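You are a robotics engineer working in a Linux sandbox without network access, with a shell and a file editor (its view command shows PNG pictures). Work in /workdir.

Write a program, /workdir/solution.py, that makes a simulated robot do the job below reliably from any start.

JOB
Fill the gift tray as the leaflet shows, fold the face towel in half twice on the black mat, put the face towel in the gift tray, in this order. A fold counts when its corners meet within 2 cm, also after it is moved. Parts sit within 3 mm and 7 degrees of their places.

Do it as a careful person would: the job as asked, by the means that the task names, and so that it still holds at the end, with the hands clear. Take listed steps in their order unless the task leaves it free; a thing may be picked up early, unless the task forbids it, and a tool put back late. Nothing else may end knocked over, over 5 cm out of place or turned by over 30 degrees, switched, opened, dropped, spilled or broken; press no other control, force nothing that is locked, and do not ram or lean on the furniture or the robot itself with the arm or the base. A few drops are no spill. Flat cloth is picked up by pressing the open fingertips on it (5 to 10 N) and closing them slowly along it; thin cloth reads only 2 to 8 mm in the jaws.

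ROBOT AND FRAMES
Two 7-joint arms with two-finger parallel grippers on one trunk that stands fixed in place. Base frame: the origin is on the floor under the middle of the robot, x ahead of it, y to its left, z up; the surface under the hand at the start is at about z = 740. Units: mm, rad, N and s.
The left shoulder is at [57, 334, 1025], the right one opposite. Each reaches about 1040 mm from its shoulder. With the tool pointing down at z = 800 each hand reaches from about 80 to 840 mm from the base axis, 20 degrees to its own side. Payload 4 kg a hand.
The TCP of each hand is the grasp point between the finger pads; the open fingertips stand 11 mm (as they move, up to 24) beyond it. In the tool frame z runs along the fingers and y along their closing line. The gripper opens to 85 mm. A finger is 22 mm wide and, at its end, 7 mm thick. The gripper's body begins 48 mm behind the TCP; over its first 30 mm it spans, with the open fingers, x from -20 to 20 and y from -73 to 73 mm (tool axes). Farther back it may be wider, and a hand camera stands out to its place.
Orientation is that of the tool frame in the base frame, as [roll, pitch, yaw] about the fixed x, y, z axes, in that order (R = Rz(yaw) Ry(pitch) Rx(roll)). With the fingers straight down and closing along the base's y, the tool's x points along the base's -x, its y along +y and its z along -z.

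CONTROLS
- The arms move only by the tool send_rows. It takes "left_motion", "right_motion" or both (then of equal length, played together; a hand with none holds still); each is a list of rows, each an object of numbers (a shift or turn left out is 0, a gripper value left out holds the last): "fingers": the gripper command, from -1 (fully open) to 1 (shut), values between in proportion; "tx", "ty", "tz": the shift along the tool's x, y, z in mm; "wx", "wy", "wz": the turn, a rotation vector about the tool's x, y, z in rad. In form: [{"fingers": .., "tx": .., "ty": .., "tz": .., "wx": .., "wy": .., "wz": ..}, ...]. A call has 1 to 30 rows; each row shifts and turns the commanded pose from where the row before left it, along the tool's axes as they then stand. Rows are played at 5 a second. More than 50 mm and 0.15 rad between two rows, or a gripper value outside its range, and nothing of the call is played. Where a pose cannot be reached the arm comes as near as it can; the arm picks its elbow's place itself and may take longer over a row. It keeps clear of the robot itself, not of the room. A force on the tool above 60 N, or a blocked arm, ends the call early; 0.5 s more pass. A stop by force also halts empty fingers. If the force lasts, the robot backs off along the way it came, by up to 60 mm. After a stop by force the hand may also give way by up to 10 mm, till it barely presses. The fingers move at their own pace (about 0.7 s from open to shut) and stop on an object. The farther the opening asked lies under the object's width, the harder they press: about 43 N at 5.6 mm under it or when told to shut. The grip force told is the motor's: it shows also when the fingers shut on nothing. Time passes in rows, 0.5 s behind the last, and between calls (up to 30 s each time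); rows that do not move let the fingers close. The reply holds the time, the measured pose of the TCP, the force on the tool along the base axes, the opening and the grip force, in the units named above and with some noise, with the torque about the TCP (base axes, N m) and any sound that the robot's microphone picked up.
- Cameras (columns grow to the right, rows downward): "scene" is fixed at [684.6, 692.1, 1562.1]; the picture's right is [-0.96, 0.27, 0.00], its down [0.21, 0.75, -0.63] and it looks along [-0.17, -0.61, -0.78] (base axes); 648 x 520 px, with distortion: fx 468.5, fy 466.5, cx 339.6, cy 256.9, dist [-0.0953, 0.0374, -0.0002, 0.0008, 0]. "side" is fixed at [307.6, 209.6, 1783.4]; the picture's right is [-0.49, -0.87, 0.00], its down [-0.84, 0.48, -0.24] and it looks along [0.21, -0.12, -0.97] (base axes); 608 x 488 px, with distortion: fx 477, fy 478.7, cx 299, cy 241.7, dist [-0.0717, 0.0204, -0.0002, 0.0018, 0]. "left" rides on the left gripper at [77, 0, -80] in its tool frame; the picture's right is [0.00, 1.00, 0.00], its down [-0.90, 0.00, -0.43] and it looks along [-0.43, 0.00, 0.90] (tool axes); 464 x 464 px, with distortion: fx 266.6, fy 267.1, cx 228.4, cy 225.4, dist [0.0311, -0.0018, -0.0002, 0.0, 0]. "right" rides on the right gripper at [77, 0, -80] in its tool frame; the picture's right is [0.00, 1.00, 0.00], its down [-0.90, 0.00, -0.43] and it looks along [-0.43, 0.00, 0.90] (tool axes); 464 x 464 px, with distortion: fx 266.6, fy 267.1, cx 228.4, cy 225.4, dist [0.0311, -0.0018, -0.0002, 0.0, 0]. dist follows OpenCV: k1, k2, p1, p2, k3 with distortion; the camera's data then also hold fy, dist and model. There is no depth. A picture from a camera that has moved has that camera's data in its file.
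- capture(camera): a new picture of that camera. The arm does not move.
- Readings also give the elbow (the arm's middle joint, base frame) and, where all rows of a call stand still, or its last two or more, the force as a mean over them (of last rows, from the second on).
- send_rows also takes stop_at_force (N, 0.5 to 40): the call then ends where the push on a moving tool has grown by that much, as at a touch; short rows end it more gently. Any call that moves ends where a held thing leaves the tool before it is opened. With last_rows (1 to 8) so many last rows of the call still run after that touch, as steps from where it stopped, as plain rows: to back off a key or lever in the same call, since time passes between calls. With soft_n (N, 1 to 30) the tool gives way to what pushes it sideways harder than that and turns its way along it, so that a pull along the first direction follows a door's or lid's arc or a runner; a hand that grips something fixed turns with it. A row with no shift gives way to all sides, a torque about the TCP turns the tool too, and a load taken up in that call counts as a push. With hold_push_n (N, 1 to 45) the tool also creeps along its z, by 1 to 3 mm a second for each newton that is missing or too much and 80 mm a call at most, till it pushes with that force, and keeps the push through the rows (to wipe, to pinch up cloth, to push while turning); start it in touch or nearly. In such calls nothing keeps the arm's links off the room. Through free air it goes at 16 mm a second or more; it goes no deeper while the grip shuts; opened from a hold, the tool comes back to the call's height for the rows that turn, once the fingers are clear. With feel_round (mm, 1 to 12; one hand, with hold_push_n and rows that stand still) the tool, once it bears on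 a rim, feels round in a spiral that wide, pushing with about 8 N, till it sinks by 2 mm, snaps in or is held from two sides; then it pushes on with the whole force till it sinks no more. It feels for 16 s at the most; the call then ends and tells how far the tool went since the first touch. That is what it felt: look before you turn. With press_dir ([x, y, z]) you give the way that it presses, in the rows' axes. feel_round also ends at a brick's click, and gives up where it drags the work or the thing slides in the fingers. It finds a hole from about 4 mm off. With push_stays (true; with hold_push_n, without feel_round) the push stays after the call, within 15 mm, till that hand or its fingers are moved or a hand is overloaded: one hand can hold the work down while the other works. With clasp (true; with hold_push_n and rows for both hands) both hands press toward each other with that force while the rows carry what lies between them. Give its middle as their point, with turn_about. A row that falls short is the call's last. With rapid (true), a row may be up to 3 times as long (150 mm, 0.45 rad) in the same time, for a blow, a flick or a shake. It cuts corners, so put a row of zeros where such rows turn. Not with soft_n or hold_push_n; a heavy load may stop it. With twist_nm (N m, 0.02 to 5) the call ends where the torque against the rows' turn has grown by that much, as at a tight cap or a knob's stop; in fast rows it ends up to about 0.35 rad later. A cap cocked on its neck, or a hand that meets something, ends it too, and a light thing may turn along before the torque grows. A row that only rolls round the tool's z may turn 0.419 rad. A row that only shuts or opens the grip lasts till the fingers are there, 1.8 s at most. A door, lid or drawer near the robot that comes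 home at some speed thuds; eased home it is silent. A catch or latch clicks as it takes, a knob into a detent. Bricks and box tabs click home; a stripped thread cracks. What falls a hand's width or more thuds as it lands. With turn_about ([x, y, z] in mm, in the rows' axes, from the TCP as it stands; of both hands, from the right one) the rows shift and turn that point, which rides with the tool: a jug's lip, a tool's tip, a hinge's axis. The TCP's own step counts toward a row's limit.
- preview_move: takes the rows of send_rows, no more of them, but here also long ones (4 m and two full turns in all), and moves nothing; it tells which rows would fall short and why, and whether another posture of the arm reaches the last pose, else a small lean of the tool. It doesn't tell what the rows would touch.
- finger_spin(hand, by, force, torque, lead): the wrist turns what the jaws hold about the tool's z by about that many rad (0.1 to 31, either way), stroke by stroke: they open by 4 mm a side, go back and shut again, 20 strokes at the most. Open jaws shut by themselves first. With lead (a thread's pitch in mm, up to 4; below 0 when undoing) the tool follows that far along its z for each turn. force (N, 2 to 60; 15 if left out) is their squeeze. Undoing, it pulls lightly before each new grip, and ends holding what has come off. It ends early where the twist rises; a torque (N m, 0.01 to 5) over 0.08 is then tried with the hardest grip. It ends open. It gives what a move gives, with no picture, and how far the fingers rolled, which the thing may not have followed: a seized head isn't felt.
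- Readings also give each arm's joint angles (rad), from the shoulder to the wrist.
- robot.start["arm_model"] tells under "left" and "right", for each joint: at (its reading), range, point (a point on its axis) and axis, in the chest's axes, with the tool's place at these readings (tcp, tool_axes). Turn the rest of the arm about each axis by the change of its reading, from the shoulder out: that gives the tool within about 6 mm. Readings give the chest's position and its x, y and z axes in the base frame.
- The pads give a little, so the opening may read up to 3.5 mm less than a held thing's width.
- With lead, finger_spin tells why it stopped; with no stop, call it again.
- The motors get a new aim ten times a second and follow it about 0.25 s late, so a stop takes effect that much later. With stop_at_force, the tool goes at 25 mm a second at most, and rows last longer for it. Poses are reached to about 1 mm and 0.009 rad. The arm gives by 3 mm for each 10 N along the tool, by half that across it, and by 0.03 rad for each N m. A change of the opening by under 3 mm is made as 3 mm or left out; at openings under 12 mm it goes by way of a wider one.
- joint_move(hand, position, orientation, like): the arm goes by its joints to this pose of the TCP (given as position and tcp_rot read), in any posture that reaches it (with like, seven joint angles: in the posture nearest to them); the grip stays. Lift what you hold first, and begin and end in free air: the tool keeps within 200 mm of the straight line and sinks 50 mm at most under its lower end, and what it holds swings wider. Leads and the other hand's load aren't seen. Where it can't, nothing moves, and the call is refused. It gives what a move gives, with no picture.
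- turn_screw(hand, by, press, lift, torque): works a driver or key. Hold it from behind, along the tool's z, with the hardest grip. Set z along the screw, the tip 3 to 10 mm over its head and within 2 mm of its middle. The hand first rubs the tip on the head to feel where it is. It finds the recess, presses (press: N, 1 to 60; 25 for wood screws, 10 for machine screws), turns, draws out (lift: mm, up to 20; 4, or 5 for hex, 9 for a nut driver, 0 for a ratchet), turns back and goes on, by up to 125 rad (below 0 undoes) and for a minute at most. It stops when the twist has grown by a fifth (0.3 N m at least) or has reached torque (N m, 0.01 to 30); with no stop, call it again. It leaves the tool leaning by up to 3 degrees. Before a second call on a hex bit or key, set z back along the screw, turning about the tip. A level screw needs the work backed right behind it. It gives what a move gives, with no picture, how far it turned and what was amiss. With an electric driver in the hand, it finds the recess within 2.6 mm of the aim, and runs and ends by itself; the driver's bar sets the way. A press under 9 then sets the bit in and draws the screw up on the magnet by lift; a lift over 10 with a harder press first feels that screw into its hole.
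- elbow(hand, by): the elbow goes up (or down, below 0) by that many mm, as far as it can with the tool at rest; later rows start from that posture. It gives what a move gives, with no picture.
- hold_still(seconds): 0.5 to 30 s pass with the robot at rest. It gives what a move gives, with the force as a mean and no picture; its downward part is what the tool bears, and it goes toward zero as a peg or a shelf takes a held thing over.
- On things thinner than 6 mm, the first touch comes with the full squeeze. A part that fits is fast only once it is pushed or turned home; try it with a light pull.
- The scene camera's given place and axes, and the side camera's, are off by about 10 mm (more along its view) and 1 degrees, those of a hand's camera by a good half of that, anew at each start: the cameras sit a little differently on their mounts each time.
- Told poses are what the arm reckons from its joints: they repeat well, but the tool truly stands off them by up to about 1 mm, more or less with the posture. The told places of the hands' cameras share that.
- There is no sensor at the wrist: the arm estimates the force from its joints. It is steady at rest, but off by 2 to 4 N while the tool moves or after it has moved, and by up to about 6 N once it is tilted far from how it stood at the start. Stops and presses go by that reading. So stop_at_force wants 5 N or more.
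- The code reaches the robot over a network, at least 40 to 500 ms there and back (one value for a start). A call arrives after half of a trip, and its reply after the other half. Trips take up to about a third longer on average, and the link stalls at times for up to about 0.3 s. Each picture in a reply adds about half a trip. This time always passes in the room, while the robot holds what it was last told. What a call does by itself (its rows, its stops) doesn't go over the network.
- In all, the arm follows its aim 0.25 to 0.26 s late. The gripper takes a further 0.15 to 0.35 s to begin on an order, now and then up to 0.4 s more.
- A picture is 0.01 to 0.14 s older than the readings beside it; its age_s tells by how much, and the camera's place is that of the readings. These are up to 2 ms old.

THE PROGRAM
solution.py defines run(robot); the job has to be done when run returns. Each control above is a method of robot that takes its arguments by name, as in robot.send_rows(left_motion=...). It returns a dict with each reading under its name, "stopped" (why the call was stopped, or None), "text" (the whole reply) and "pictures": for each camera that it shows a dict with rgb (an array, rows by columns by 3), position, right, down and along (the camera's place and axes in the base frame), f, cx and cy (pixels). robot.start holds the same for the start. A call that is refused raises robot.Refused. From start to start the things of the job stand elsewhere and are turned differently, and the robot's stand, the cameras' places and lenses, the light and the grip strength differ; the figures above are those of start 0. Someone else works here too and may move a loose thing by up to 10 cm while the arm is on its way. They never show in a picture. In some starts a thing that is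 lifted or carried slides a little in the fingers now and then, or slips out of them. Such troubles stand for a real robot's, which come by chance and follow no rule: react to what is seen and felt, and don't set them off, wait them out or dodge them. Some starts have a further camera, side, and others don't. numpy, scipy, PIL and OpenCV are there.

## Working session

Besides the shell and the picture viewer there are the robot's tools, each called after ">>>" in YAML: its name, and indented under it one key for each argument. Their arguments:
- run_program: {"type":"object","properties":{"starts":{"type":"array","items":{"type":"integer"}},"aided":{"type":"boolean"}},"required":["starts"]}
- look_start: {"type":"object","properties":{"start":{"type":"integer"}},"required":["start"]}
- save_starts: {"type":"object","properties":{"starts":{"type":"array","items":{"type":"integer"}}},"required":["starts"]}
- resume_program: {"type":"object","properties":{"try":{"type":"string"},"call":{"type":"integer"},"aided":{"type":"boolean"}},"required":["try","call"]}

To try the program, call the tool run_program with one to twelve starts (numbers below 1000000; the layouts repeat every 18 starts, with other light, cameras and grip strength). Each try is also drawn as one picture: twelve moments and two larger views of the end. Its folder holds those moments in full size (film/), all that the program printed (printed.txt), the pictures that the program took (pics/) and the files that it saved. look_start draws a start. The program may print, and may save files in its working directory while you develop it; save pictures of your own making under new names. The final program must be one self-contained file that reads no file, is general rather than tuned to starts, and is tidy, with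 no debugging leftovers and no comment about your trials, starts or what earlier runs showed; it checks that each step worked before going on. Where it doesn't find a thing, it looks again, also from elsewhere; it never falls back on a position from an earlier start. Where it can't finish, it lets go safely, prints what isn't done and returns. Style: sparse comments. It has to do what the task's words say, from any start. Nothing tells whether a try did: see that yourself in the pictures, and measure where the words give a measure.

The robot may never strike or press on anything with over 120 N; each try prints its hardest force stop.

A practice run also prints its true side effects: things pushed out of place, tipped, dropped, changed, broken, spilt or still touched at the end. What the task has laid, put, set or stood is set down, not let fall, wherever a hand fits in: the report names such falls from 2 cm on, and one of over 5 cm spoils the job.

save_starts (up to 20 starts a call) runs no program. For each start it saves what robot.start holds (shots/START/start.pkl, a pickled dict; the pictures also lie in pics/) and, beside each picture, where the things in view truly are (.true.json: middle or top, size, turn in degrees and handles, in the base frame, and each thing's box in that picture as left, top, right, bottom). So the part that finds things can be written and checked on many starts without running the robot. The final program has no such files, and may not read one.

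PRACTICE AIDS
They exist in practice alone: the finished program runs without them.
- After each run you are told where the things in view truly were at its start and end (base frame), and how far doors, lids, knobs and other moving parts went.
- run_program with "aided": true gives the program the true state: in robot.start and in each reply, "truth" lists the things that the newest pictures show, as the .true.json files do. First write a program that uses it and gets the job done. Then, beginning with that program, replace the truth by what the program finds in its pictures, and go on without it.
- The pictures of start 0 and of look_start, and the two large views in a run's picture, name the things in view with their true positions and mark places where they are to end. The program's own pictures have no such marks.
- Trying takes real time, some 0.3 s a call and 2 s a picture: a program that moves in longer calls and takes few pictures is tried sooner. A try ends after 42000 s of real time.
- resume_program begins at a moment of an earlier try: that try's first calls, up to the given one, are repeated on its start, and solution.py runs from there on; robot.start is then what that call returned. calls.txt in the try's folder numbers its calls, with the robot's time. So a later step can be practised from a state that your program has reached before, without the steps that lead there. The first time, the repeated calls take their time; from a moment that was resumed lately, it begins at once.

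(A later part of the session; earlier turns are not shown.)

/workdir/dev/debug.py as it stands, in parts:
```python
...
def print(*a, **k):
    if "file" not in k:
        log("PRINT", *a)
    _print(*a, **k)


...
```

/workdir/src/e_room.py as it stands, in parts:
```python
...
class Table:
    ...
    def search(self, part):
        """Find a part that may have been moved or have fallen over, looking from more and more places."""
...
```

View /workdir/runs/043_start147/film.png

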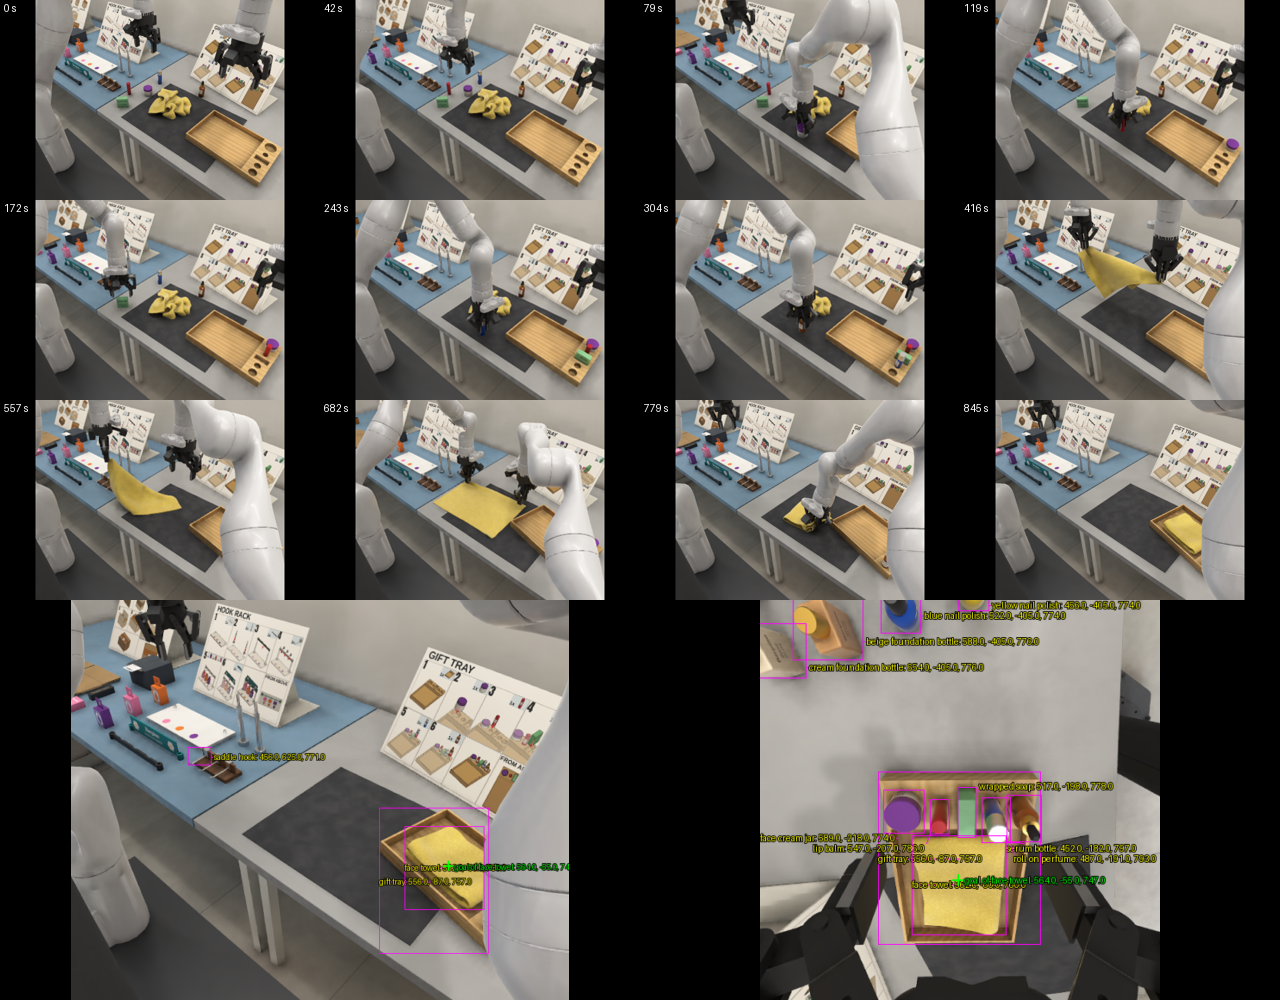

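```bash
cd /workdir; for s in 138 139; do echo == $s; grep -n "calibrated" runs/043_start$s/log.txt | cut -c1-130; grep "tray \[" runs/043_start$s/log.txt | awk '{print}' | cut -c1-70 | tail -24 | awk 'NR%2==0'; done; echo == 140; grep -n -B4 -A1 "PRINT" runs/043_start140/log.txt | cut -c1-220 | head -50
```

```text
== 138
1:  16.5 calibrated [425.24 -19.99 742.     0.     0.     0.  ] [ 400.48 -268.29  771.5     4.87   -0.      0.01] 0.94 0.88 [-3.9 
 124.3 tray [ 400.46 -269.12  771.5     4.88   -0.      0.01] 0.78 err
 139.6 tray [ 400.63 -268.08  771.5     4.87   -0.      0.01] 0.84 err
 200.6 tray [ 400.54 -268.83  771.5     4.87   -0.      0.01] 0.91 err
 229.7 tray [ 400.56 -268.68  771.5     4.87   -0.      0.01] 0.78 err
 252.4 tray [ 399.86 -269.1   771.49    4.87   -0.      0.01] 0.88 err
 311.8 tray [ 399.98 -269.07  771.49    4.87   -0.      0.01] 0.94 err
 326.6 tray [ 400.76 -268.09  771.49    4.87   -0.      0.01] 0.86 err
 363.4 tray [ 400.14 -268.91  771.49    4.87   -0.      0.01] 0.9 err 
 378.1 tray [ 400.48 -268.4   771.49    4.87   -0.      0.01] 0.88 err
 736.0 tray [ 387.78 -258.83  771.49    4.84   -0.      0.01] 0.87 err
 792.3 tray [ 387.1  -255.95  771.49    4.84   -0.      0.01] 0.85 err
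 820.4 tray [ 386.92 -256.32  771.49    4.84   -0.      0.01] 0.85 err
== 139
1:  16.7 calibrated [575.43 130.38 741.99   0.    -0.     0.  ] [ 567.67 -149.13  771.5     5.43   -0.      0.01] 0.92 0.87 [-1.83
 335.5 tray [ 567.47 -149.32  771.51    5.43   -0.      0.01] 0.91 err
 400.7 tray [ 567.49 -149.88  771.51    5.43   -0.      0.01] 0.88 err
 413.9 tray [ 567.48 -149.2   771.51    5.43   -0.      0.01] 0.91 err
 628.2 tray [ 567.55 -149.38  771.51    5.43   -0.      0.01] 0.93 err
 684.7 tray [ 565.68 -148.04  771.51    5.43   -0.      0.01] 0.96 err
1164.3 tray [ 565.63 -147.92  771.51    5.43   -0.      0.01] 0.91 err
1758.7 tray [ 563.71 -146.66  771.51    5.44   -0.      0.01] 0.95 err
1812.0 tray [ 561.7  -145.37  771.51    5.44   -0.      0.01] 0.96 err
2359.1 tray [ 561.33 -145.44  771.51    5.44   -0.      0.01] 0.88 err
2907.9 tray [ 560.31 -144.25  771.51    5.45   -0.      0.01] 0.87 err
2963.9 tray [ 558.59 -143.1   771.51    5.45   -0.      0.01] 0.91 err
2989.5 tray [ 558.67 -143.13  771.51    5.45   -0.      0.01] 0.88 err
== 140
42- 125.0    preview left hand would fall short: row 13, 14, 15 (row 13: joint 1 at its end (1 is at the shoulder); short by 22.0 mm and 0.192 rad; another posture of the arm reaches the last pose)
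43- 125.0    preview left hand would fall short: row 15, 16, 17 (row 15: joint 1 at its end (1 is at the shoulder); short by 25.0 mm and 0.244 rad; another posture of the arm reaches the last pose)
44- 143.4    took 18.0 34.8
45- 147.0 TEXT left hand out of reach, approached as far as the arm can: row 11 (row 11: joint 1 at its end (1 is at the shoulder); short by 10.0 mm and 0.0 rad)
46: 147.0 PRINT lip balm: the left hand fell short of its aim
47- 148.4 JOINT MOVE t: 158.2
--
98- 320.8 measure left roll-on perfume 0.53 0.59 0.41 [281.22 352.59 740.    -0.    -0.     0.  ] err [-0.8  0.6 -0.2] tilt 0
99- 320.8    preview every row is in reach
100- 334.6    took 22.0 34.6
101- 340.3 TEXT left hand out of reach, approached as far as the arm can: row 11 (row 11: joint 1 at its end (1 is at the shoulder); short by 21.0 mm and 0.0 rad)
102: 340.3 PRINT roll-on perfume: the left hand fell short of its aim
103- 342.1    preview left hand would fall short: row 4, 5 (row 4: joint 1 at its end (1 is at the shoulder); short by 37.0 mm and 0.0 rad; another posture of the arm reaches the last pose)
--
114- 342.1    preview left hand would fall short: row 5, 6, 7, 8, 9, 10, 11, 12, 13, 14, 15, 16, 17, 18, 19, 20, 21, 22, 23, 24, 25, 26, 27, 28 (row 5: joint 1 at its end (1 is at the shoulder); short by 1.0 mm and 0.087
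115- 342.1    preview left hand would fall short: row 3, 4, 5, 6, 7, 8, 9, 10, 11, 12, 13, 14, 15, 16 (row 3: joint 1 at its end (1 is at the shoulder); short by 2.0 mm and 0.052 rad; another posture of the arm reaches t
116- 342.1    preview left hand would fall short: row 3, 4, 5, 6, 7, 8, 9, 10, 11, 12, 13, 14, 15, 16, 17 (row 3: joint 1 at its end (1 is at the shoulder); short by 1.0 mm and 0.175 rad; another posture of the arm reach
117- 356.6 TEXT left hand out of reach, approached as far as the arm can: row 1 (row 1: joint 1 at its end (1 is at the shoulder); short by 4.0 mm and 0.0 rad)
118: 356.6 PRINT roll-on perfume: the left hand fell short of its aim
119- 358.5 TEXT left hand out of reach, approached as far as the arm can: row 5 (row 5: joint 1 at its end (1 is at the shoulder); short by 5.0 mm and 0.0 rad)
--
227- 883.6    sits 0.87 0.0 err [-0.9 -1.9  0.1] tilt 0
228- 883.6    sits 0.64 0.34 err [-0.5 -0.2  0.1] tilt 0 dyaw 0.7
229- 883.6    sits 0.81 0.23 err [-0.4 -0.3 -0.1] tilt 0
230- 883.6    sits 0.91 0.0 err [-0.2 -0.2 -0.7] tilt 0
231: 883.6 PRINT Done.
```

```bash
cd /workdir && cat src/f_fill.py
```

```text
# ---------------------------------------------------------------- filling the tray

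CARRY_Z = 845.0     # of a carried part's lowest point


@dataclass(frozen=True)
class Grip:
    side: str
    hand: np.ndarray
    width: float
    swing: float = 0.0      # the turn about the closing line that stands the part up


def hand_at(place, yaw, lean, sway=0.0):
    """A hand that leans about its closing line and sways across it."""
    return np.r_[place, yaw, lean * heading(yaw) + sway * across(heading(yaw))]


def turned(hand, by, swing=0.0):
    ahead = heading(hand[3])
    return hand_at(hand[:3], hand[3] + by, hand[4:] @ ahead + swing, hand[4:] @ across(ahead))


class Filler:
    def __init__(self, table):
        self.table, self.hands = table, table.hands
        self.held = self.spot = None
        self.failed = []    # the grips tried since a part was last taken

    def fill(self):
        """Put in the parts that are missing, in the leaflet's order, until all are seen to sit."""
        for unsure in (False, True, True):
            for part in PARTS:
                self.put_in(part, unsure)
            self.table.check_pockets()
            if len(self.table.filled) == len(PARTS):
                return
        raise Trouble("the parts do not stay in their pockets")

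    def put_in(self, part, unsure):
        patience = 24
        while part not in self.table.filled:
            if patience <= 0:
                raise Trouble(f"the {part.name} does not come to sit in its pocket")
            try:
                patience, unsure = patience - 1, self.advance(part, unsure)
            except SETBACKS as trouble:
                print(f"{part.name}: {trouble}")
                patience, unsure = patience - (8 if isinstance(trouble, Unseen) else 1), True
                self.withdraw(part)

    def withdraw(self, part):
        """Bring the hands up after a step has failed, setting down what they still hold."""
        for side in filter(self.hands.holds, SIDES):
            try:
                self.hands.lift(side)
                self.set_aside(side, part)
            except Trouble as trouble:
                print(f"{part.name}: {trouble}")
        self.hands.let_go()

    def advance(self, part, unsure):
        """Take a part one step nearer to its pocket. True if it has to be looked over again."""
        table = self.table
        if not unsure:
            table.spot_parts(table.refresh())
        if unsure or part not in table.places:
            table.search(part)
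            if table.is_seated(part):
                table.filled.append(part)
                return False
        fallen = not is_upright(table.places[part])
        if self.grip_for_pocket(part) is None:
            self.relay(part)
        if not fallen and (grip := self.grip_for_pocket(part)) is not None:
            self.insert(part, grip)
        return fallen

    # -- choosing a grip

    def cost(self, side, hand, width, part):
        """How awkward a hand's pose is; infinite where it cannot be taken up."""
        if not (is_handy(side, hand) and NEAREST < stretch(side, hand) < REACH):
            return np.inf
        local = gripper_points(width + 20)
        points = to_base(hand, local)
        leeway = np.clip(5 - self.table.border_gap(points, self.table.places.get(part)).min(), 0, 22)
        gap = min(self.table.gap(points, part, leeway).min(), (points[local[:, 2] > 40, 2] - TABLE_Z).min() - 8)
        roll = SIGN[side] * (hand[3] - azimuth(side, hand))
        if gap < 1:
            return np.inf
        again = sum(grip.side == side and norm(grip.hand[:3] - hand[:3]) < 25 and abs(grip.hand[3] - hand[3]) < 0.5
                    for grip in self.failed[-4:])
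        return 120 / min(gap, 25) + 15 * leeway + 25 * norm(hand[4:]) ** 2 + 0.6 * abs(roll - 1.2) + 8 * again

    def standing_grips(self, side, part, leans, tips):
        """(cost, grip) for the ways to take a standing part with the fingertips that high up it."""
        q = self.table.places[part]
        ways = [(0, PI / 12, 2 * part.radius)]
        if part.box:
            ways = [(q[3] + PI / 2, PI, part.box[0]), (q[3], PI, part.box[1])]
        for (yaw, period, width), lean in product(ways, leans):
            for turn in wrist_yaws(side, q, yaw, period):
                hand = hand_at(to_base(q, (0, 0, tips + tip_length(width))), turn, lean)
                yield self.cost(side, hand, width, part) + 15 * abs(lean), Grip(side, hand, width)

    def fallen_grips(self, side, part):
        """(cost, grip) for the ways to take a fallen part and turn it towards upright, or else only to move it."""
        q = self.table.places[part]
        middle, hull = part.middle(q), part.hull(q)
        for wrong, twin in enumerate(part.twins(q) if part.box else [q]):
            top, tilt = turn_of(twin)[:, 2], norm(twin[4:])
            swing = tilt - PI / 2 * (tilt > 2.3)
            point = middle - top * (part.height / 2 - min(0.4 * part.height, 28)) * (tilt < 2.3)
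            floor = max(self.table.floor_at(point[:2]), hull[:, 2].min())
            ways = [(swing, swing / 2 + more, 0.0) for more in np.arange(-0.25, 0.26, 0.125)]
            ways += product([0.0], np.arange(-0.75, 0.76, 0.25), [0.0] if part.box else np.arange(-0.5, 0.51, 0.25))
            on_end = norm(top[:2]) < 0.24
            ahead = angle_of(turn_of(twin)[:, 0] if on_end else top)
            yaws = wrist_yaws(side, middle, ahead, PI / 6 if on_end and not part.box else PI)
            for yaw, (swing, slant, sway) in product(yaws, ways):
                sense = np.sign(np.cos(yaw - ahead) + 1e-6)
                hand = hand_at(point, yaw, -sense * slant, sway)
                width = np.ptp(hull @ turn_of(hand)[:, 1])
                low = to_base(hand, gripper_points(width + 20 * abs(sway)))[:, 2].min()
                hand[:3] = to_base(hand, (0, 0, max(tip_length(width) - 8, (floor + 2 - low) / turn_of(hand)[2, 2])))
                grip = Grip(side, hand, width, sense * swing)
                if (cost := self.cost(side, hand, width, part)) < np.inf:
                    detour = 90 if swing < 0.2 else 50 * bool(wrong)
                    yield cost + cheapest(self.placings(part, grip))[0] + detour, grip

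    def grip_for_pocket(self, part):
        """The right hand's grip, if it can take the part straight from above."""
        q = self.table.places[part]
        if not is_upright(q) or abs(q[2] - TABLE_Z) > 8 or stretch("right", pose(q, OVER_Z)) > REACH - 30:
            return None
        cost, grip = cheapest(option for option in self.standing_grips("right", part, [0.0], part.hold_from)
                              if not part.box or option[1].width == part.box[0])
        return grip if cost < 20 else None

    def free_spot(self, part):
        """Where to stand a part so that both hands can get at it."""
        table = self.table
        spots = Grid(table.mat[:2] + (-165, -300), table.mat[:2] + (130, 260), 12).xy.reshape(-1, 2)
        spots = spots[(np.abs(box_gap(table.mat, MAT_SIZE, spots)) > part.radius + 8)
                      & (box_gap(table.tray, TRAY_SIZE, spots) > 0)]
        room = table.gap(flat(spots, TABLE_Z), part)
        far = np.max([norm(spots - shoulder(side)[:2]) for side in SIDES], 0)
        edge = np.maximum(table.mat[0] - 100 - spots[:, 0], 0)
        return spots[np.argmax(np.minimum(room, 85) - 0.03 * far - np.maximum(far - 640, 0) - 0.1 * edge)]

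    def placings(self, part, grip):
        """(cost, hand's pose) for the ways to set a part down at the free spot."""
        for yaw in wrist_yaws(grip.side, self.spot, grip.hand[3], PI / 8):
            hand = turned(grip.hand, yaw - grip.hand[3], grip.swing)
            q = carried(self.table.places[part], grip.hand, hand)
            hand[:3] += (part.resting(q, self.spot, self.table.floor_at(self.spot)) - q)[:3]
            yield self.cost(grip.side, hand, grip.width, part) + abs(yaw - grip.hand[3]), hand

    def placing(self, part, grip):
        """The best of these poses that the arm can go to from the grip."""
        options = sorted(self.placings(part, grip), key=lambda option: option[0])
        for cost, hand in options:
            way = [grip.hand, at_height(grip.hand, OVER_Z - 30), at_height(hand, OVER_Z - 30), hand]
            if cost < np.inf and self.hands.can_follow(grip.side, way):
                return hand
        return options[0][1]

    # -- moving a part

    def measure(self, part, grip):
        """Look at a part from the side and then along the grip, and return the grip as it then is."""
        table, side = self.table, grip.side
        before = table.places[part]
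        self.failed.append(grip)
        aside = SIGN[side] * (1.4 if SIGN[side] * (grip.hand[3] - azimuth(side, grip.hand)) < 1.4 else -1.4)
        views = table.views_round(side, part.middle(before)[:2], grip.hand[3] + np.array([aside, 0]))
        spins = np.arange(-0.3, 0.31, 0.1) if part.box and is_upright(before) else [0]
        score, q = likeliest(best_shift(views, part, before + [0, 0, 0, spin, 0, 0], 21, 3) for spin in spins)
        if is_upright(q) and abs(q[2] - TABLE_Z) < 4:
            q[2] = table.floor_at(q[:2])
        q, share = max((fit_part(views, part, start) for start in (before, best_shift(views, part, q, 3, 1)[1])),
                       key=lambda item: item[1])
        last = min(best_shift(views[-1:], part, q, 3, 3)[0], best_shift(views, part, q, 3, 3)[0])
        log("measure", side, part.name, score, share, last, q, error(part, q))  #D
        if share < 0.3 or last < 0.12:
            raise Trouble("it is not where it was")
        table.places[part] = q
        shift = part.middle(q) - part.middle(before)
        spin = q[3] - before[3] if is_upright(q) else 0.0
        return replace(grip, hand=turned(grip.hand + np.r_[shift, 0, 0, 0], spin))

    def take(self, part, grip):
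        """Close the fingers on a part. It is then noted where it is in the hand."""
        side, hands, q = grip.side, self.hands, self.table.places[part]
        fingers = to_base(grip.hand, gripper_points(grip.width + 20))[:, 2].min()
        over = raised(grip.hand, part.hull(q)[:, 2].max() + 10 - fingers)
        hands.move({side: [at_height(grip.hand, max(OVER_Z, over[2])), over]}, {side: grip.width + 20})
        if hands.move({side: grip.hand}, step=5, stop_at_force=7):
            raise Trouble("something is in the fingers' way")
        hands.settle(side, grip.hand)
        hands.grip({side: 0})
        log("   took", hands.width(side), hands.read(side, "grip_force"))  #D
        if abs(hands.width(side) - grip.width + 1) > (3.5 if is_upright(q) else 9):
            hands.grip({side: min(grip.width + 25, OPEN)})
            raise Trouble("the fingers did not close on it")
        self.held, self.failed = carried(q, hands.pose(side), np.zeros(6)), []
        if not part.box or is_upright(q):
            self.held[1] -= part.middle(self.held)[1]

    def held_pose(self, side):
        return carried(self.held, np.zeros(6), self.hands.pose(side))

    def carry(self, side, part, goal):
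        """Lift the held part, take it across and bring it down to the hand's goal."""
        hands = self.hands
        height = CARRY_Z - min(part.hull(carried(self.held, np.zeros(6), q * [0, 0, 0, 1, 1, 1]))[:, 2].min()
                               for q in (hands.pose(side), goal))
        try:
            if (inwards := self.table.mat[0] - 80 - hands.pose(side)[0]) > 30:     # away from the table's edge first
                hands.travel({side: shifted(at_height(hands.pose(side), height), (inwards, 0))}, height)
            hands.travel({side: goal}, height)
            test_drop(self, side, part)  #D
        except Slip:
            self.table.places[part] = pose(hands.pose(side), TABLE_Z)
            raise

    def set_down(self, side, part, goal):
        hands, width = self.hands, self.hands.width(side)
        self.carry(side, part, raised(goal, 22))
        hands.move({side: raised(goal, -12)}, step=3.5, stop_at_force=5)
        log("   down", hands.pose(side) - goal)  #D
        q = self.held_pose(side)
        hands.grip({side: width + 20}, 2)
        hands.lift(side)
        xy = part.middle(q)[:2]
        self.table.places[part] = pose(xy, self.table.floor_at(xy), q[3]) if is_upright(q) else q

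    def set_aside(self, side, part):
        self.table.places[part], self.spot = self.held_pose(side), self.free_spot(part)
        self.table.make_room(side, self.spot)
        self.set_down(side, part, self.placing(part, Grip(side, self.hands.pose(side), self.hands.width(side))))

    def relay(self, part):
        """Stand a part where the right hand can take it from above."""
        self.spot = self.free_spot(part)
        if is_upright(self.table.places[part]):
            options = [option for side in SIDES for option in
                       self.standing_grips(side, part, np.arange(-0.6, 0.61, 0.1), max(20, part.height - 58))]
        else:
            options = [option for side in SIDES for option in self.fallen_grips(side, part)]
        cost, grip = cheapest(options)
        log("relay", part.name, cost, grip and (grip.side, grip.hand, grip.swing))  #D
        if cost == np.inf:
            raise Trouble("neither hand can get at it")
        self.table.make_room(grip.side, self.spot)
        grip = self.measure(part, grip)
        goal = self.placing(part, grip)
        self.take(part, grip)
        self.set_down(grip.side, part, goal)

    def pocket_yaw(self, part):
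        """The hand's yaw over a pocket: jaws across the row, and if it may be, the camera over the empty ones."""
        pocket = self.table.pocket(part)

        def cost(yaw):
            hand = pose(pocket, pocket[2] + part.hold_from + 22, yaw)
            gap = self.table.border_gap(to_base(hand, gripper_points(50))).min()
            return max(25 - gap, 0) + 5 * (np.cos(yaw - pocket[3] - PI / 2) < 0)

        return min(wrist_yaws("right", pocket, pocket[3] + PI / 2, PI), key=cost)

    def over_pocket(self, part, height):
        """The right hand's pose that holds the part's foot that high over the floor of its pocket."""
        pocket = self.table.pocket(part)
        hand = np.r_[0, 0, 0, self.pocket_yaw(part), pocket[4:]]
        hand[:3] = to_base(pocket, (0, 0, height)) - to_base(hand, self.held[:3])
        return hand

    def aim(self, part):
        """Look at the held part and the tray. False if the tray is not where the hand is."""
        view, q = self.hands.look("right"), self.held_pose("right")
        log("   held", error(part, q))  #D
        hull = part.hull(q)
        before = self.table.pocket(part)
        seen = self.table.follow_tray([view], [np.vstack([hull, hull - (0, 0, 6)])])
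        return seen and norm(self.table.pocket(part)[:2] - before[:2]) < 4

    def approach(self, part):
        """Bring the held part just over its pocket."""
        for _ in range(3):
            self.table.make_room("right", self.table.pocket(part))
            self.carry("right", part, self.over_pocket(part, CARRY_Z - self.table.pocket(part)[2]))
            if self.aim(part):
                self.hands.move({"right": self.over_pocket(part, POCKET_DEPTH + 14)}, step=25)
                return self.hands.settle("right", self.over_pocket(part, POCKET_DEPTH + 10))
            self.table.find_tray_again()
        raise Trouble("the tray does not stay in its place")

    def sink(self, part):
        """Lower the held part until it bears on something, and return its height over the pocket's floor."""
        here, home = self.hands.pose("right"), self.over_pocket(part, 0)
        self.hands.move({"right": at_height(here, home[2] - 7)}, step=3, stop_at_force=6)
        log("   in", self.hands.pose("right") - home, self.hands.read("right", "ft_force"))  #D
        return self.hands.pose("right")[2] - home[2]

    def insert(self, part, grip):
        table, hands = self.table, self.hands
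        self.take(part, self.measure(part, grip))
        for feel in (False, True):
            self.approach(part)
            height = self.sink(part)
            if feel and height > 14:
                hands.play({"right": [hands.pose("right")] * 5}, hold_push_n=8, feel_round=4)
                height = self.sink(part)
            if -5 < height <= 14:
                break
        else:
            raise Trouble("it does not go into its pocket")
        hands.grip({"right": grip.width + 14}, 2)
        hands.move({"right": at_height(hands.pose("right"), OVER_Z)}, step=25)
        table.places[part] = table.pocket(part)
        view = hands.look("right")
        table.follow_tray([view], [part.hull(table.places[part])])
        if not table.sits(part, [view]):
            raise Trouble("it does not sit in its pocket")
        table.filled.append(part)
```

```bash
cd /workdir && awk '$1>378 && $1<740' runs/043_start138/log.txt | grep -v "overview\|side <\|creep" | cut -c1-170; awk '$2>378 && $2<740' runs/043_start138/moves.txt | python -c "
import sys,re
for l in sys.stdin:
    m=re.search(r'F \[(.*?)\]',l); f=[float(x) for x in m.group(1).split(',')]
    p=[float(x) for x in re.search(r'\[(.*?)\]',l).group(1).split()]
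    if p[2]<830 and p[1]<-30: print(l[:150].rstrip())
"
```

```text
 378.1 tray [ 400.48 -268.4   771.49    4.87   -0.      0.01] 0.88 err [ 0.5 -0.4 -0.5] 0.1
 378.1    sits 0.78 0.45 err [ 0.1 -0.2  0.1] tilt 1
 378.1    sits 0.93 0.0 err [ 0.3 -0.3 -0.4] tilt 1
 378.1    sits 0.67 0.29 err [-0.1 -0.1  0.5] tilt 1 dyaw 0.1
 378.1    sits 0.76 0.27 err [-0.1  0.7  0.2] tilt 1
 378.1    sits 0.84 0.0 err [ 0.5  1.1 -0.6] tilt 1
 386.9 tray [ 400.93 -267.6   771.49    4.87   -0.      0.01] 0.8 err [ 0.9  0.4 -0.5] 0.2
 393.4 corner left <327,131 @-48 f2.7> <326,132 @-46 f0.9> nearest D off [-5. 77.] z 781.0
 402.8    pinch left [340.7 112.5 770.8] [0.01 0.  ] 772.6 w 3.6 37.0 gap 130.4
 418.5 tail [415.8  106.05] 175.18 <416,103 @100 f1.9> TRUE [[213,264,744],[414,104,745],[307,193,751],[299,231,923]] open 0.3 top 953.0 sides [257,139,176,201]
 434.4 corner left <416,103 @100 f1.9> <414,100 @98 f2.6> nearest B off [-0. -4.] z 745.0
 442.3    pinch left [414.4 123.6 768.6] [-0. -0.] 770.0 w 4.3 26.5 gap 136.38
 458.3 tail [338.83  21.04] 120.38 <331,17 @76 f2.4> TRUE [[374,324,743],[326,329,938],[477,143,745],[375,39,745]] open 0.43 top 950.0 sides [201,308,146,285]
 460.7 corner right <331,17 @76 f2.4> <334,11 @82 f1.6> nearest D off [-41. -28.] z 745.0
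 466.6 STOP stopped in row 3 (right hand): the held thing left the tool; the commanded pose is now the measured one
 473.8    pinch right [333.7  36.1 771.5] [0. 0.] 771.7 w 6.4 16.0 gap 105.95
 480.4 diagonal 379.9 [-0.1 -0.9  0.3] [ 0.6  0.9 -1.1] TRUE [[395,169,797],[402,301,985],[450,-7,862],[393,-120,941]] open 0.28 top 1002.0 sides [230,335,149,323]
 507.7 corner left <352,188 @-26 f1.1> <351,190 @-25 f1.1> nearest A off [-3.  2.] z 745.0
 516.5    pinch left [371.3 174.8 768.3] [0.   0.01] 769.2 w 4.3 26.1 gap 94.92
 519.1 corner right <500,-135 @72 f2.0> <492,-135 @70 f1.5> nearest D off [0. 1.] z 745.0
 525.0    pinch right [ 495.4 -110.8  796.2] [-0.  0.] 792.9 w 0.0 28.3 gap -2.24
 525.0 PRINT face towel: the fingers did not get hold of the towel
 550.8 corner left <575,286 @-114 f1.0> <572,286 @-113 f0.9> nearest B off [-2.  1.] z 749.0
 562.8    pinch left [566.9 262.4 766.3] [-0.  0.] 766.8 w 3.6 12.4 gap 38.37
 576.8 tail [435.34   4.95] 73.31 <436,3 @101 f0.3> TRUE [[292,261,743],[306,317,958],[383,156,746],[435,4,745]] open 0.44 top 958.0 sides [223,277,161,294]
 581.2 corner right <436,3 @101 f0.3> <435,3 @101 f0.5> nearest D off [-0. -1.] z 745.0
 589.6    pinch right [434.8  28.  768.4] [-0.  0.] 769.1 w 4.3 25.5 gap 71.78
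 596.5 diagonal 381.7 [ 0.1 -1.   0.7] [ 0.7 -1.   1.2] TRUE [[373,156,793],[380,296,1004],[410,20,818],[377,-110,986]] open 0.38 top 1004.0 sides [253,334,215,329]
 617.4 corner left <334,158 @-12 f0.8> <332,159 @-11 f1.5> nearest A off [-3.  2.] z 745.0
 626.1    pinch left [355.2 149.4 768.2] [0. 0.] 769.7 w 4.3 22.9 gap 120.68
 632.7 edge 309.2 [-1.1 -3.3  0.6] [-2.8  3.1  0.1] TRUE [[523,272,1024],[526,270,799],[500,-71,834],[512,-71,1026]] open 0.16 top 1040.0 sides [225,344,192,343]
 653.4    flat? [<292,-87 @50 f2.9>, <535,-86 @128 f3.1>, <537,274 @-132 f1.0>, <281,263 @-41 f2.5>] [-6.69  9.59  5.55  0.76] 1.03 [-14.06  -6.61]
 656.8 corner left <537,274 @-132 f1.0> <536,276 @-131 f1.2> nearest B off [-2.  1.] z 748.0
 664.0    pinch left [523.6 254.5 766.9] [0. 0.] 767.0 w 4.3 30.3 gap 44.58
 667.0 corner right <535,-86 @128 f3.1> <536,-84 @129 f1.7> nearest C off [-0. -3.] z 745.0
 674.2    pinch right [524.4 -61.8 768.6] [ 0. -0.] 769.6 w 4.1 36.6 gap 24.63
 675.6    skew 4.7
 685.7 folding [363.7 241.3 781.5] [329.7 -75.2 781.8]
 699.0 STRIP [130.12 373.72] 360.55 [126.14 122.9 ] 0.94 R (6 -6 21) L (-1 -10 13)
 702.4 STACK 2 [[291.69816725551084, -91.57995342050364], [[0.04542250245153719, 0.9989678654846885], [0.9989678674523426, -0.04542245917719095]], 742.0, 1] est 10.63
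 705.8 STACK 2 [[308.7661735758329, 269.8167072474304], [[-0.04542250245153719, -0.9989678654846885], [0.9989678674523426, -0.04542245917719095]], 740.0, 1] est 10.0
 718.9    pinch left [360.5 254.2 766. ] [-0.01 -0.1 ] 769.4 w 7.6 17.9 gap 23.28
 718.9    ends [291.7  -91.58] [308.77 269.82] TRUE [[315,275,752],[310,255,778],[301,-74,767],[294,-68,745]] open 0.48 top 778.0 sides [33,329,24,344]
 723.1    lower corner [292.52 -73.6 ] [291.17 -77.59] TRUE [[304,79,867],[299,48,889],[301,-72,767],[294,-66,745]] open 0.29 top 891.0 sides [38,171,24,190]
 726.1 folding [346.3 -27.5 794.7]
 736.0 tray [ 387.78 -258.83  771.49    4.84   -0.      0.01] 0.87 err [ 0.8  0.2 -0.5] 0.1
243 485.6 right [541.4 -95.6 776.   -0.8   0.    0. ] miss [ 1.16 -0.01 -0.5   0.    0.    0.  ] w 6.0 14.2 F [-3.2, 1.1, 1.5] j [0.579, 0.84, 0.222,
249 496.7 right [541.5 -95.5 776.5  -0.8   0.   -0. ] miss [ 0.   0.   0.1 -0.  -0.  -0. ] w 45.6 0.0 F [-1.1, 0.3, 1.3] j [0.581, 0.838, 0.222, 1.525
250 498.3 right [541.4 -95.4 812.9  -0.8   0.   -0. ] miss [-0.1  0.1  0.4  0.   0.   0. ] w 45.6 0.0 F [0.1, -3.3, 0.2] j [0.585, 0.778, 0.227, 1.504
262 520.9 right [ 494.8  -110.7   794.8    -1.14   -0.      0.  ] miss [-0.2  -0.01  2.3   0.   -0.    0.  ] w 36.8 1.5 F [-2.7, -1.1, 4.8] j [0.595,
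263 522.0 right [ 495.4  -110.8   796.2    -1.14   -0.      0.  ] miss [ 0.4  -0.11 41.7   0.   -0.    0.  ] w 36.8 1.1 F [-2.2, -0.6, 4.5] j [0.592,
264 525.0 right [ 494.6  -110.8   792.9    -1.14    0.     -0.  ] miss [-0.8  0.  -3.3  0.   0.  -0. ] w 0.0 28.3 F [0.0, 0.1, 1.1] j [0.599, 0.728, 0
265 528.3 right [ 494.9  -110.3   792.6    -1.14    0.     -0.  ] miss [ 0.3  0.5 -0.3 -0.   0.  -0. ] w 39.6 0.0 F [0.3, 0.2, -0.3] j [0.6, 0.73, 0.2
266 529.9 right [ 495.1  -110.7   828.6    -1.14    0.     -0.  ] miss [ 0.2 -0.4  0.  -0.   0.   0. ] w 39.6 0.0 F [-1.8, -2.3, -2.5] j [0.606, 0.667
294 601.7 right [540.   -97.3  775.8   -2.36  -0.01   0.  ] miss [-0.24 -0.81 -0.7   0.   -0.01  0.  ] w 4.3 24.9 F [-1.5, -1.4, 0.7] j [0.688, 0.862,
305 627.3 right [539.8  -97.5  826.    -2.36  -0.01   0.  ] miss [-0.3 -0.2  0.2  0.  -0.  -0. ] w 4.3 24.7 F [-0.2, -0.6, -0.5] j [0.7, 0.782, 0.44,
308 637.7 right [312.2  -58.   774.2   -2.36   0.01   0.  ] miss [ 1.96 -0.89  0.7   0.    0.01  0.  ] w 4.3 25.3 F [0.5, 3.5, 0.4] j [1.077, 0.621, 0
309 642.7 right [313.1  -57.8  774.3   -2.36   0.     0.  ] miss [ 0.9  0.2  0.1 -0.  -0.   0. ] w 44.0 0.0 F [-2.0, -1.1, -0.2] j [1.072, 0.623, 0.35
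310 644.3 right [311.3  -60.   808.9   -2.36   0.    -0.01] miss [-1.8  -2.2  -1.4  -0.   -0.   -0.01] w 44.0 0.0 F [0.1, -1.8, -0.4] j [1.133, 0.545,
322 668.8 right [524.2  -63.2  792.5   -1.56   0.    -0.  ] miss [ 0.29 -1.07  0.   -0.    0.   -0.  ] w 35.6 0.1 F [-1.4, -0.7, 0.6] j [0.869, 0.874,
323 671.2 right [524.4  -61.8  768.6   -1.56   0.    -0.  ] miss [ 0.49  0.33 14.1  -0.    0.   -0.  ] w 35.6 0.7 F [-0.1, -0.1, 1.7] j [0.853, 0.911,
324 674.2 right [524.5  -61.5  769.6   -1.55   0.     0.01] miss [0.1  0.3  1.   0.   0.   0.01] w 4.1 36.6 F [-2.5, 0.7, 6.9] j [0.846, 0.904, 0.572,
325 675.6 right [534.6  -62.3  777.9   -1.55   0.     0.  ] miss [ 0.1  -0.85 -3.6   0.    0.   -0.  ] w 4.1 36.7 F [-2.1, -0.1, -1.6] j [0.834, 0.904
326 680.8 right [367.   -75.3  781.9   -1.56   0.     0.  ] miss [-0.57  0.29  0.4  -0.   -0.   -0.01] w 4.1 37.6 F [-1.9, -2.2, 1.6] j [1.077, 0.675,
329 683.2 right [337.7  -75.4  782.1   -1.56   0.     0.  ] miss [0.7  0.04 0.2  0.   0.   0.  ] w 4.1 37.3 F [-1.3, -1.4, 2.0] j [1.126, 0.642, 0.541
332 685.7 right [329.7  -75.2  781.8   -1.56   0.     0.  ] miss [-0.01  0.24 -0.3   0.    0.    0.  ] w 4.1 36.2 F [-0.1, -2.3, 0.4] j [1.134, 0.634,
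335 689.5 right [329.5  -75.4  781.3   -1.56   0.     0.  ] miss [-0.2 -0.2 -0.5  0.   0.   0. ] w 44.8 0.1 F [-1.3, -2.9, 0.3] j [1.133, 0.635, 0.529
336 691.1 right [329.3  -74.9  817.6   -1.56   0.     0.  ] miss [-0.2  0.5  0.3  0.   0.   0. ] w 44.8 0.0 F [-1.0, -1.3, 1.1] j [1.206, 0.56, 0.625,
353 728.7 left [344.7  -51.3  795.3   -0.04   0.    -0.  ] miss [-0.51  0.18  0.6   0.   -0.    0.  ] w 47.2 0.1 F [0.8, 0.3, -0.3] j [0.644, 0.759, -
```

```bash
cd /workdir && sed -n '1p;28,48p;96,135p' runs/043_start140/log.txt | grep -v "^left_\(ft\|torque\|grip\)\|^right_\|^chest" | cut -c1-170; awk '$2>312 && $2<372' runs/043_start140/moves.txt | cut -c1-230
```

```text
  19.7 calibrated [424.96  79.54 742.     0.     0.    -0.  ] [ 454.23 -188.79  771.5     4.06    0.      0.01] 0.94 0.89 [ 5.03 -1.28 -6.19 -0.    0.    0.01] [-1.35  1.
 112.4 relay lip balm 5.06 ('left', array([438.23, 339.22, 783.87,   0.79,  -0.  ,  -0.  ]), 0.0)
 125.0 measure left lip balm 0.9 0.63 0.93 [436.94 340.59 740.     0.    -0.     0.  ] err [-0.1  0.6  0.2] tilt 0
 125.0    preview left hand would fall short: row 8, 9, 10 (row 8: joint 1 at its end (1 is at the shoulder); short by 52.0 mm and 0.0 rad; another posture of the arm rea
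 125.0    preview left hand would fall short: row 8, 9, 10 (row 8: joint 1 at its end (1 is at the shoulder); short by 52.0 mm and 0.052 rad; another posture of the arm r
 125.0    preview left hand would fall short: row 8, 9, 10 (row 8: joint 1 at its end (1 is at the shoulder); short by 52.0 mm and 0.052 rad; another posture of the arm r
 125.0    preview left hand would fall short: row 10, 11, 12 (row 10: joint 1 at its end (1 is at the shoulder); short by 53.0 mm and 0.122 rad; another posture of the ar
 125.0    preview left hand would fall short: row 10, 11, 12 (row 10: joint 1 at its end (1 is at the shoulder); short by 53.0 mm and 0.122 rad; another posture of the ar
 125.0    preview left hand would fall short: row 12, 13, 14, 15 (row 12: joint 1 at its end (1 is at the shoulder); short by 13.0 mm and 0.035 rad; another posture of th
 125.0    preview left hand would fall short: row 12, 13, 14, 15 (row 12: joint 1 at its end (1 is at the shoulder); short by 11.0 mm and 0.035 rad; another posture of th
 125.0    preview left hand would fall short: row 15, 16, 17, 18 (row 15: joint 1 at its end (1 is at the shoulder); short by 23.0 mm and 0.105 rad; another posture of th
 125.0    preview left hand would fall short: row 15, 16, 17, 18 (row 15: joint 1 at its end (1 is at the shoulder); short by 23.0 mm and 0.105 rad; another posture of th
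 125.0    preview left hand would fall short: row 17, 18, 19, 20, 21 (row 17: joint 1 at its end (1 is at the shoulder); short by 5.0 mm and 0.017 rad; another posture of
 125.0    preview left hand would fall short: row 20, 21, 22, 23, 24 (row 20: joint 1 at its end (1 is at the shoulder); short by 11.0 mm and 0.07 rad; another posture of
 125.0    preview left hand would fall short: row 23, 24, 25, 26, 27 (row 23: joint 1 at its end (1 is at the shoulder); short by 18.0 mm and 0.122 rad; another posture o
 125.0    preview left hand would fall short: row 13, 14, 15 (row 13: joint 1 at its end (1 is at the shoulder); short by 22.0 mm and 0.192 rad; another posture of the ar
 125.0    preview left hand would fall short: row 15, 16, 17 (row 15: joint 1 at its end (1 is at the shoulder); short by 25.0 mm and 0.244 rad; another posture of the ar
 143.4    took 18.0 34.8
 147.0 TEXT left hand out of reach, approached as far as the arm can: row 11 (row 11: joint 1 at its end (1 is at the shoulder); short by 10.0 mm and 0.0 rad)
 147.0 PRINT lip balm: the left hand fell short of its aim
 148.4 JOINT MOVE t: 158.2
left_position: [349.8, 279.9, 1059.8]
 308.0 spot serum bottle 0.75 [645.7  350.77 740.     0.     0.     0.  ] err [-5.3 -1.2 -1. ] tilt 0
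 308.0 relay roll-on perfume 8.95 ('left', array([282.21, 352.64, 785.18,   1.05,  -0.1 ,  -0.17]), 0.0)
 320.8 measure left roll-on perfume 0.53 0.59 0.41 [281.22 352.59 740.    -0.    -0.     0.  ] err [-0.8  0.6 -0.2] tilt 0
 320.8    preview every row is in reach
 334.6    took 22.0 34.6
 340.3 TEXT left hand out of reach, approached as far as the arm can: row 11 (row 11: joint 1 at its end (1 is at the shoulder); short by 21.0 mm and 0.0 rad)
 340.3 PRINT roll-on perfume: the left hand fell short of its aim
 342.1    preview left hand would fall short: row 4, 5 (row 4: joint 1 at its end (1 is at the shoulder); short by 37.0 mm and 0.0 rad; another posture of the arm reaches
 342.1    preview left hand would fall short: row 6, 7, 8 (row 6: joint 1 at its end (1 is at the shoulder); short by 1.0 mm and 0.087 rad; another posture of the arm rea
 342.1    preview left hand would fall short: row 5, 6, 7, 8, 9, 10, 11 (row 5: joint 1 at its end (1 is at the shoulder); short by 2.0 mm and 0.07 rad; another posture o
 342.1    preview left hand would fall short: row 7, 8 (row 7: joint 1 at its end (1 is at the shoulder); short by 43.0 mm and 0.0 rad; another posture of the arm reaches
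 342.1    preview left hand would fall short: row 5, 6, 7, 8, 9, 10, 11, 12, 13, 14, 15 (row 5: joint 1 at its end (1 is at the shoulder); short by 2.0 mm and 0.052 rad; 
 342.1    preview left hand would fall short: row 10, 11 (row 10: joint 1 at its end (1 is at the shoulder); short by 83.0 mm and 0.0 rad; another posture of the arm reac
 342.1    preview left hand would fall short: row 5, 6, 7, 8, 9, 10, 11, 12, 13, 14, 15, 16, 17, 18 (row 5: joint 1 at its end (1 is at the shoulder); short by 2.0 mm and
 342.1    preview left hand would fall short: row 8, 9, 10, 11, 12, 13, 14, 15 (row 8: joint 1 at its end (1 is at the shoulder); short by 1.0 mm and 0.105 rad; another p
 342.1    preview left hand would fall short: row 7, 8, 9, 10, 11, 12, 13, 14, 15, 16, 17, 18 (row 7: joint 1 at its end (1 is at the shoulder); short by 2.0 mm and 0.105
 342.1    preview left hand would fall short: row 6, 7, 8, 9, 10, 11, 12, 13, 14, 15, 16, 17, 18, 19, 20, 21, 22 (row 6: joint 1 at its end (1 is at the shoulder); short 
 342.1    preview left hand would fall short: row 5, 6, 7, 8, 9, 10, 11, 12, 13, 14, 15, 16, 17, 18, 19, 20, 21, 22, 23, 24, 25 (row 5: joint 1 at its end (1 is at the sh
 342.1    preview left hand would fall short: row 5, 6, 7, 8, 9, 10, 11, 12, 13, 14, 15, 16, 17, 18, 19, 20, 21, 22, 23, 24, 25, 26, 27, 28 (row 5: joint 1 at its end (1 
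 342.1    preview left hand would fall short: row 3, 4, 5, 6, 7, 8, 9, 10, 11, 12, 13, 14, 15, 16 (row 3: joint 1 at its end (1 is at the shoulder); short by 2.0 mm and 0
 342.1    preview left hand would fall short: row 3, 4, 5, 6, 7, 8, 9, 10, 11, 12, 13, 14, 15, 16, 17 (row 3: joint 1 at its end (1 is at the shoulder); short by 1.0 mm a
 356.6 TEXT left hand out of reach, approached as far as the arm can: row 1 (row 1: joint 1 at its end (1 is at the shoulder); short by 4.0 mm and 0.0 rad)
 356.6 PRINT roll-on perfume: the left hand fell short of its aim
 358.5 TEXT left hand out of reach, approached as far as the arm can: row 5 (row 5: joint 1 at its end (1 is at the shoulder); short by 5.0 mm and 0.0 rad)
 362.6 JOINT MOVE t: 371.3
left_position: [430.6, 279.9, 1059.9]
left_tcp_rot: [3.14, 0.006, 3.141]
left_joint angles: [-0.035, 0.166, -0.199, 1.635, 0.037, 1.339, 2.971]
left_elbow: [127.9, 337.9, 1439.8]
141 312.2 right [ 355.5  -335.3  1059.8    -0.11    0.      0.  ] miss [ 0.54 -0.84 -0.2   0.    0.    0.  ] w 85.2 0.0 F [-1.1, -1.7, 1.6] j [-0.079, -0.021, -0.054, 1.836, -0.002, 1.326, 3.054] elbow [50.1, -335.1, 1445.0] {} 
142 317.0 left [324.7  317.9  914.1    2.45  -0.    -0.  ] miss [ 0.22  0.46 -0.9   0.   -0.   -0.  ] w 85.2 0.0 F [1.4, -0.4, -1.2] j [0.988, 0.131, 1.065, 2.274, -0.162, 0.812, 0.876] elbow [100.1, 284.0, 1440.9] {} 
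144 320.8 left [254.8  305.1  915.5    1.04   0.     0.  ] miss [ 0.09  0.09  0.5  -0.01  0.    0.  ] w 85.2 0.0 F [1.6, 0.8, -1.1] j [1.133, -0.157, 0.911, 2.436, 0.176, 0.806, 1.751] elbow [41.2, 387.9, 1440.8] {} 
146 324.9 left [280.6  352.7  853.4    1.05  -0.1   -0.17] miss [-0.62  0.11  0.43  0.    0.    0.  ] w 42.0 0.1 F [1.1, 1.2, -1.3] j [1.969, -0.433, 2.096, 2.396, 0.353, 0.679, 1.944] elbow [140.0, 482.2, 1409.1] {} 
147 328.7 left [280.6  352.8  784.5    1.05  -0.1   -0.17] miss [-0.62  0.21 -0.68  0.    0.    0.  ] w 42.0 0.0 F [0.6, 0.8, -1.7] j [2.25, -0.607, 2.442, 2.466, 0.637, 0.408, 1.735] elbow [222.0, 504.1, 1372.9] {'stop_at_force':
148 330.0 left [281.   353.1  784.7    1.04  -0.1   -0.18] miss [-0.    0.44 -0.25 -0.01 -0.   -0.  ] w 42.0 0.1 F [0.4, -0.1, -2.2] j [2.238, -0.614, 2.428, 2.459, 0.634, 0.422, 1.749] elbow [221.1, 507.9, 1371.0] {} 
149 331.2 left [280.7  353.1  785.7    1.05  -0.1   -0.18] miss [-0.44  0.33  0.68  0.   -0.   -0.  ] w 42.0 0.0 F [0.5, 0.3, -2.7] j [2.234, -0.611, 2.424, 2.459, 0.628, 0.422, 1.747] elbow [219.9, 507.9, 1372.0] {} 
150 332.5 left [281.8  352.7  784.5    1.05  -0.1   -0.17] miss [ 0.76 -0.07 -0.87  0.    0.    0.  ] w 42.0 0.1 F [-0.1, 1.4, -3.2] j [2.251, -0.607, 2.438, 2.464, 0.639, 0.41, 1.731] elbow [221.9, 503.9, 1371.9] {} 
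151 334.6 left [281.8  352.6  784.7    1.05  -0.1   -0.17] miss [ 0.  -0.1  0.2 -0.   0.   0. ] w 22.0 34.6 F [0.1, 1.5, -3.0] j [2.251, -0.607, 2.438, 2.464, 0.639, 0.41, 1.731] elbow [222.1, 504.1, 1373.0] {} 
152 336.7 left [344.5  352.5  890.     1.05  -0.1   -0.17] miss [-0.46 -0.1   0.25  0.    0.    0.  ] w 22.0 34.9 F [-0.1, -1.1, -0.5] j [2.046, -0.457, 2.075, 2.166, 0.305, 0.88, 1.932] elbow [156.0, 484.1, 1404.9] {} 
153 340.3 left [331.7   -3.4  830.     1.04  -0.1   -0.18] miss [-0.26  1.06 20.82 -0.    0.   -0.  ] w 22.0 34.7 F [-0.9, 0.9, -1.9] j [3.063, -1.159, 1.658, 1.969, 1.164, 1.143, 0.283] elbow [443.0, 348.0, 1199.1] {} 
154 342.1 left [331.6   -3.2  915.6    1.04  -0.1   -0.18] miss [-0.1  0.2  0.6 -0.  -0.  -0. ] w 22.0 34.0 F [-0.7, 0.8, -2.0] j [3.026, -1.038, 1.511, 1.866, 0.976, 1.279, 0.37] elbow [417.9, 359.7, 1244.0] {} 
155 355.6 left [334.2   -2.6  808.8    1.05  -0.1   -0.19] miss [ 2.09  1.55 -0.02  0.01  0.   -0.01] w 22.0 34.8 F [0.9, 2.3, -1.4] j [3.06, -1.321, 1.564, 1.986, 1.306, 1.269, 0.204] elbow [466.0, 351.1, 1135.1] {} 
156 356.6 left [334.2   -2.6  809.     1.05  -0.1   -0.19] miss [ 2.09  1.55 34.18  0.01  0.   -0.01] w 22.0 34.6 F [0.9, 2.4, -1.3] j [3.06, -1.321, 1.564, 1.986, 1.306, 1.269, 0.204] elbow [466.0, 351.1, 1135.1] {'stop_at_force'
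157 358.5 left [335.5   -1.7  790.     1.05  -0.1   -0.19] miss [ 1.3  0.9 30.  -0.  -0.   0. ] w 22.0 35.3 F [0.9, 1.6, -4.1] j [3.063, -1.279, 1.674, 1.998, 1.304, 1.154, 0.225] elbow [460.9, 349.0, 1152.2] {'stop_at_force': 6} 
158 360.3 left [335.6   -1.9  790.     1.05  -0.1   -0.19] miss [ 0.1 -0.2  0.   0.   0.  -0. ] w 47.5 0.0 F [0.9, 1.6, -3.7] j [3.063, -1.279, 1.672, 1.997, 1.304, 1.154, 0.225] elbow [460.9, 349.0, 1152.2] {} 
159 362.6 left [335.    -1.8  914.9    1.05  -0.09  -0.19] miss [-0.6  0.1 -0.1  0.   0.  -0. ] w 47.5 0.1 F [0.6, 2.3, -1.5] j [3.019, -1.089, 1.459, 1.873, 1.023, 1.321, 0.332] elbow [428.1, 364.1, 1224.9] {} 
```

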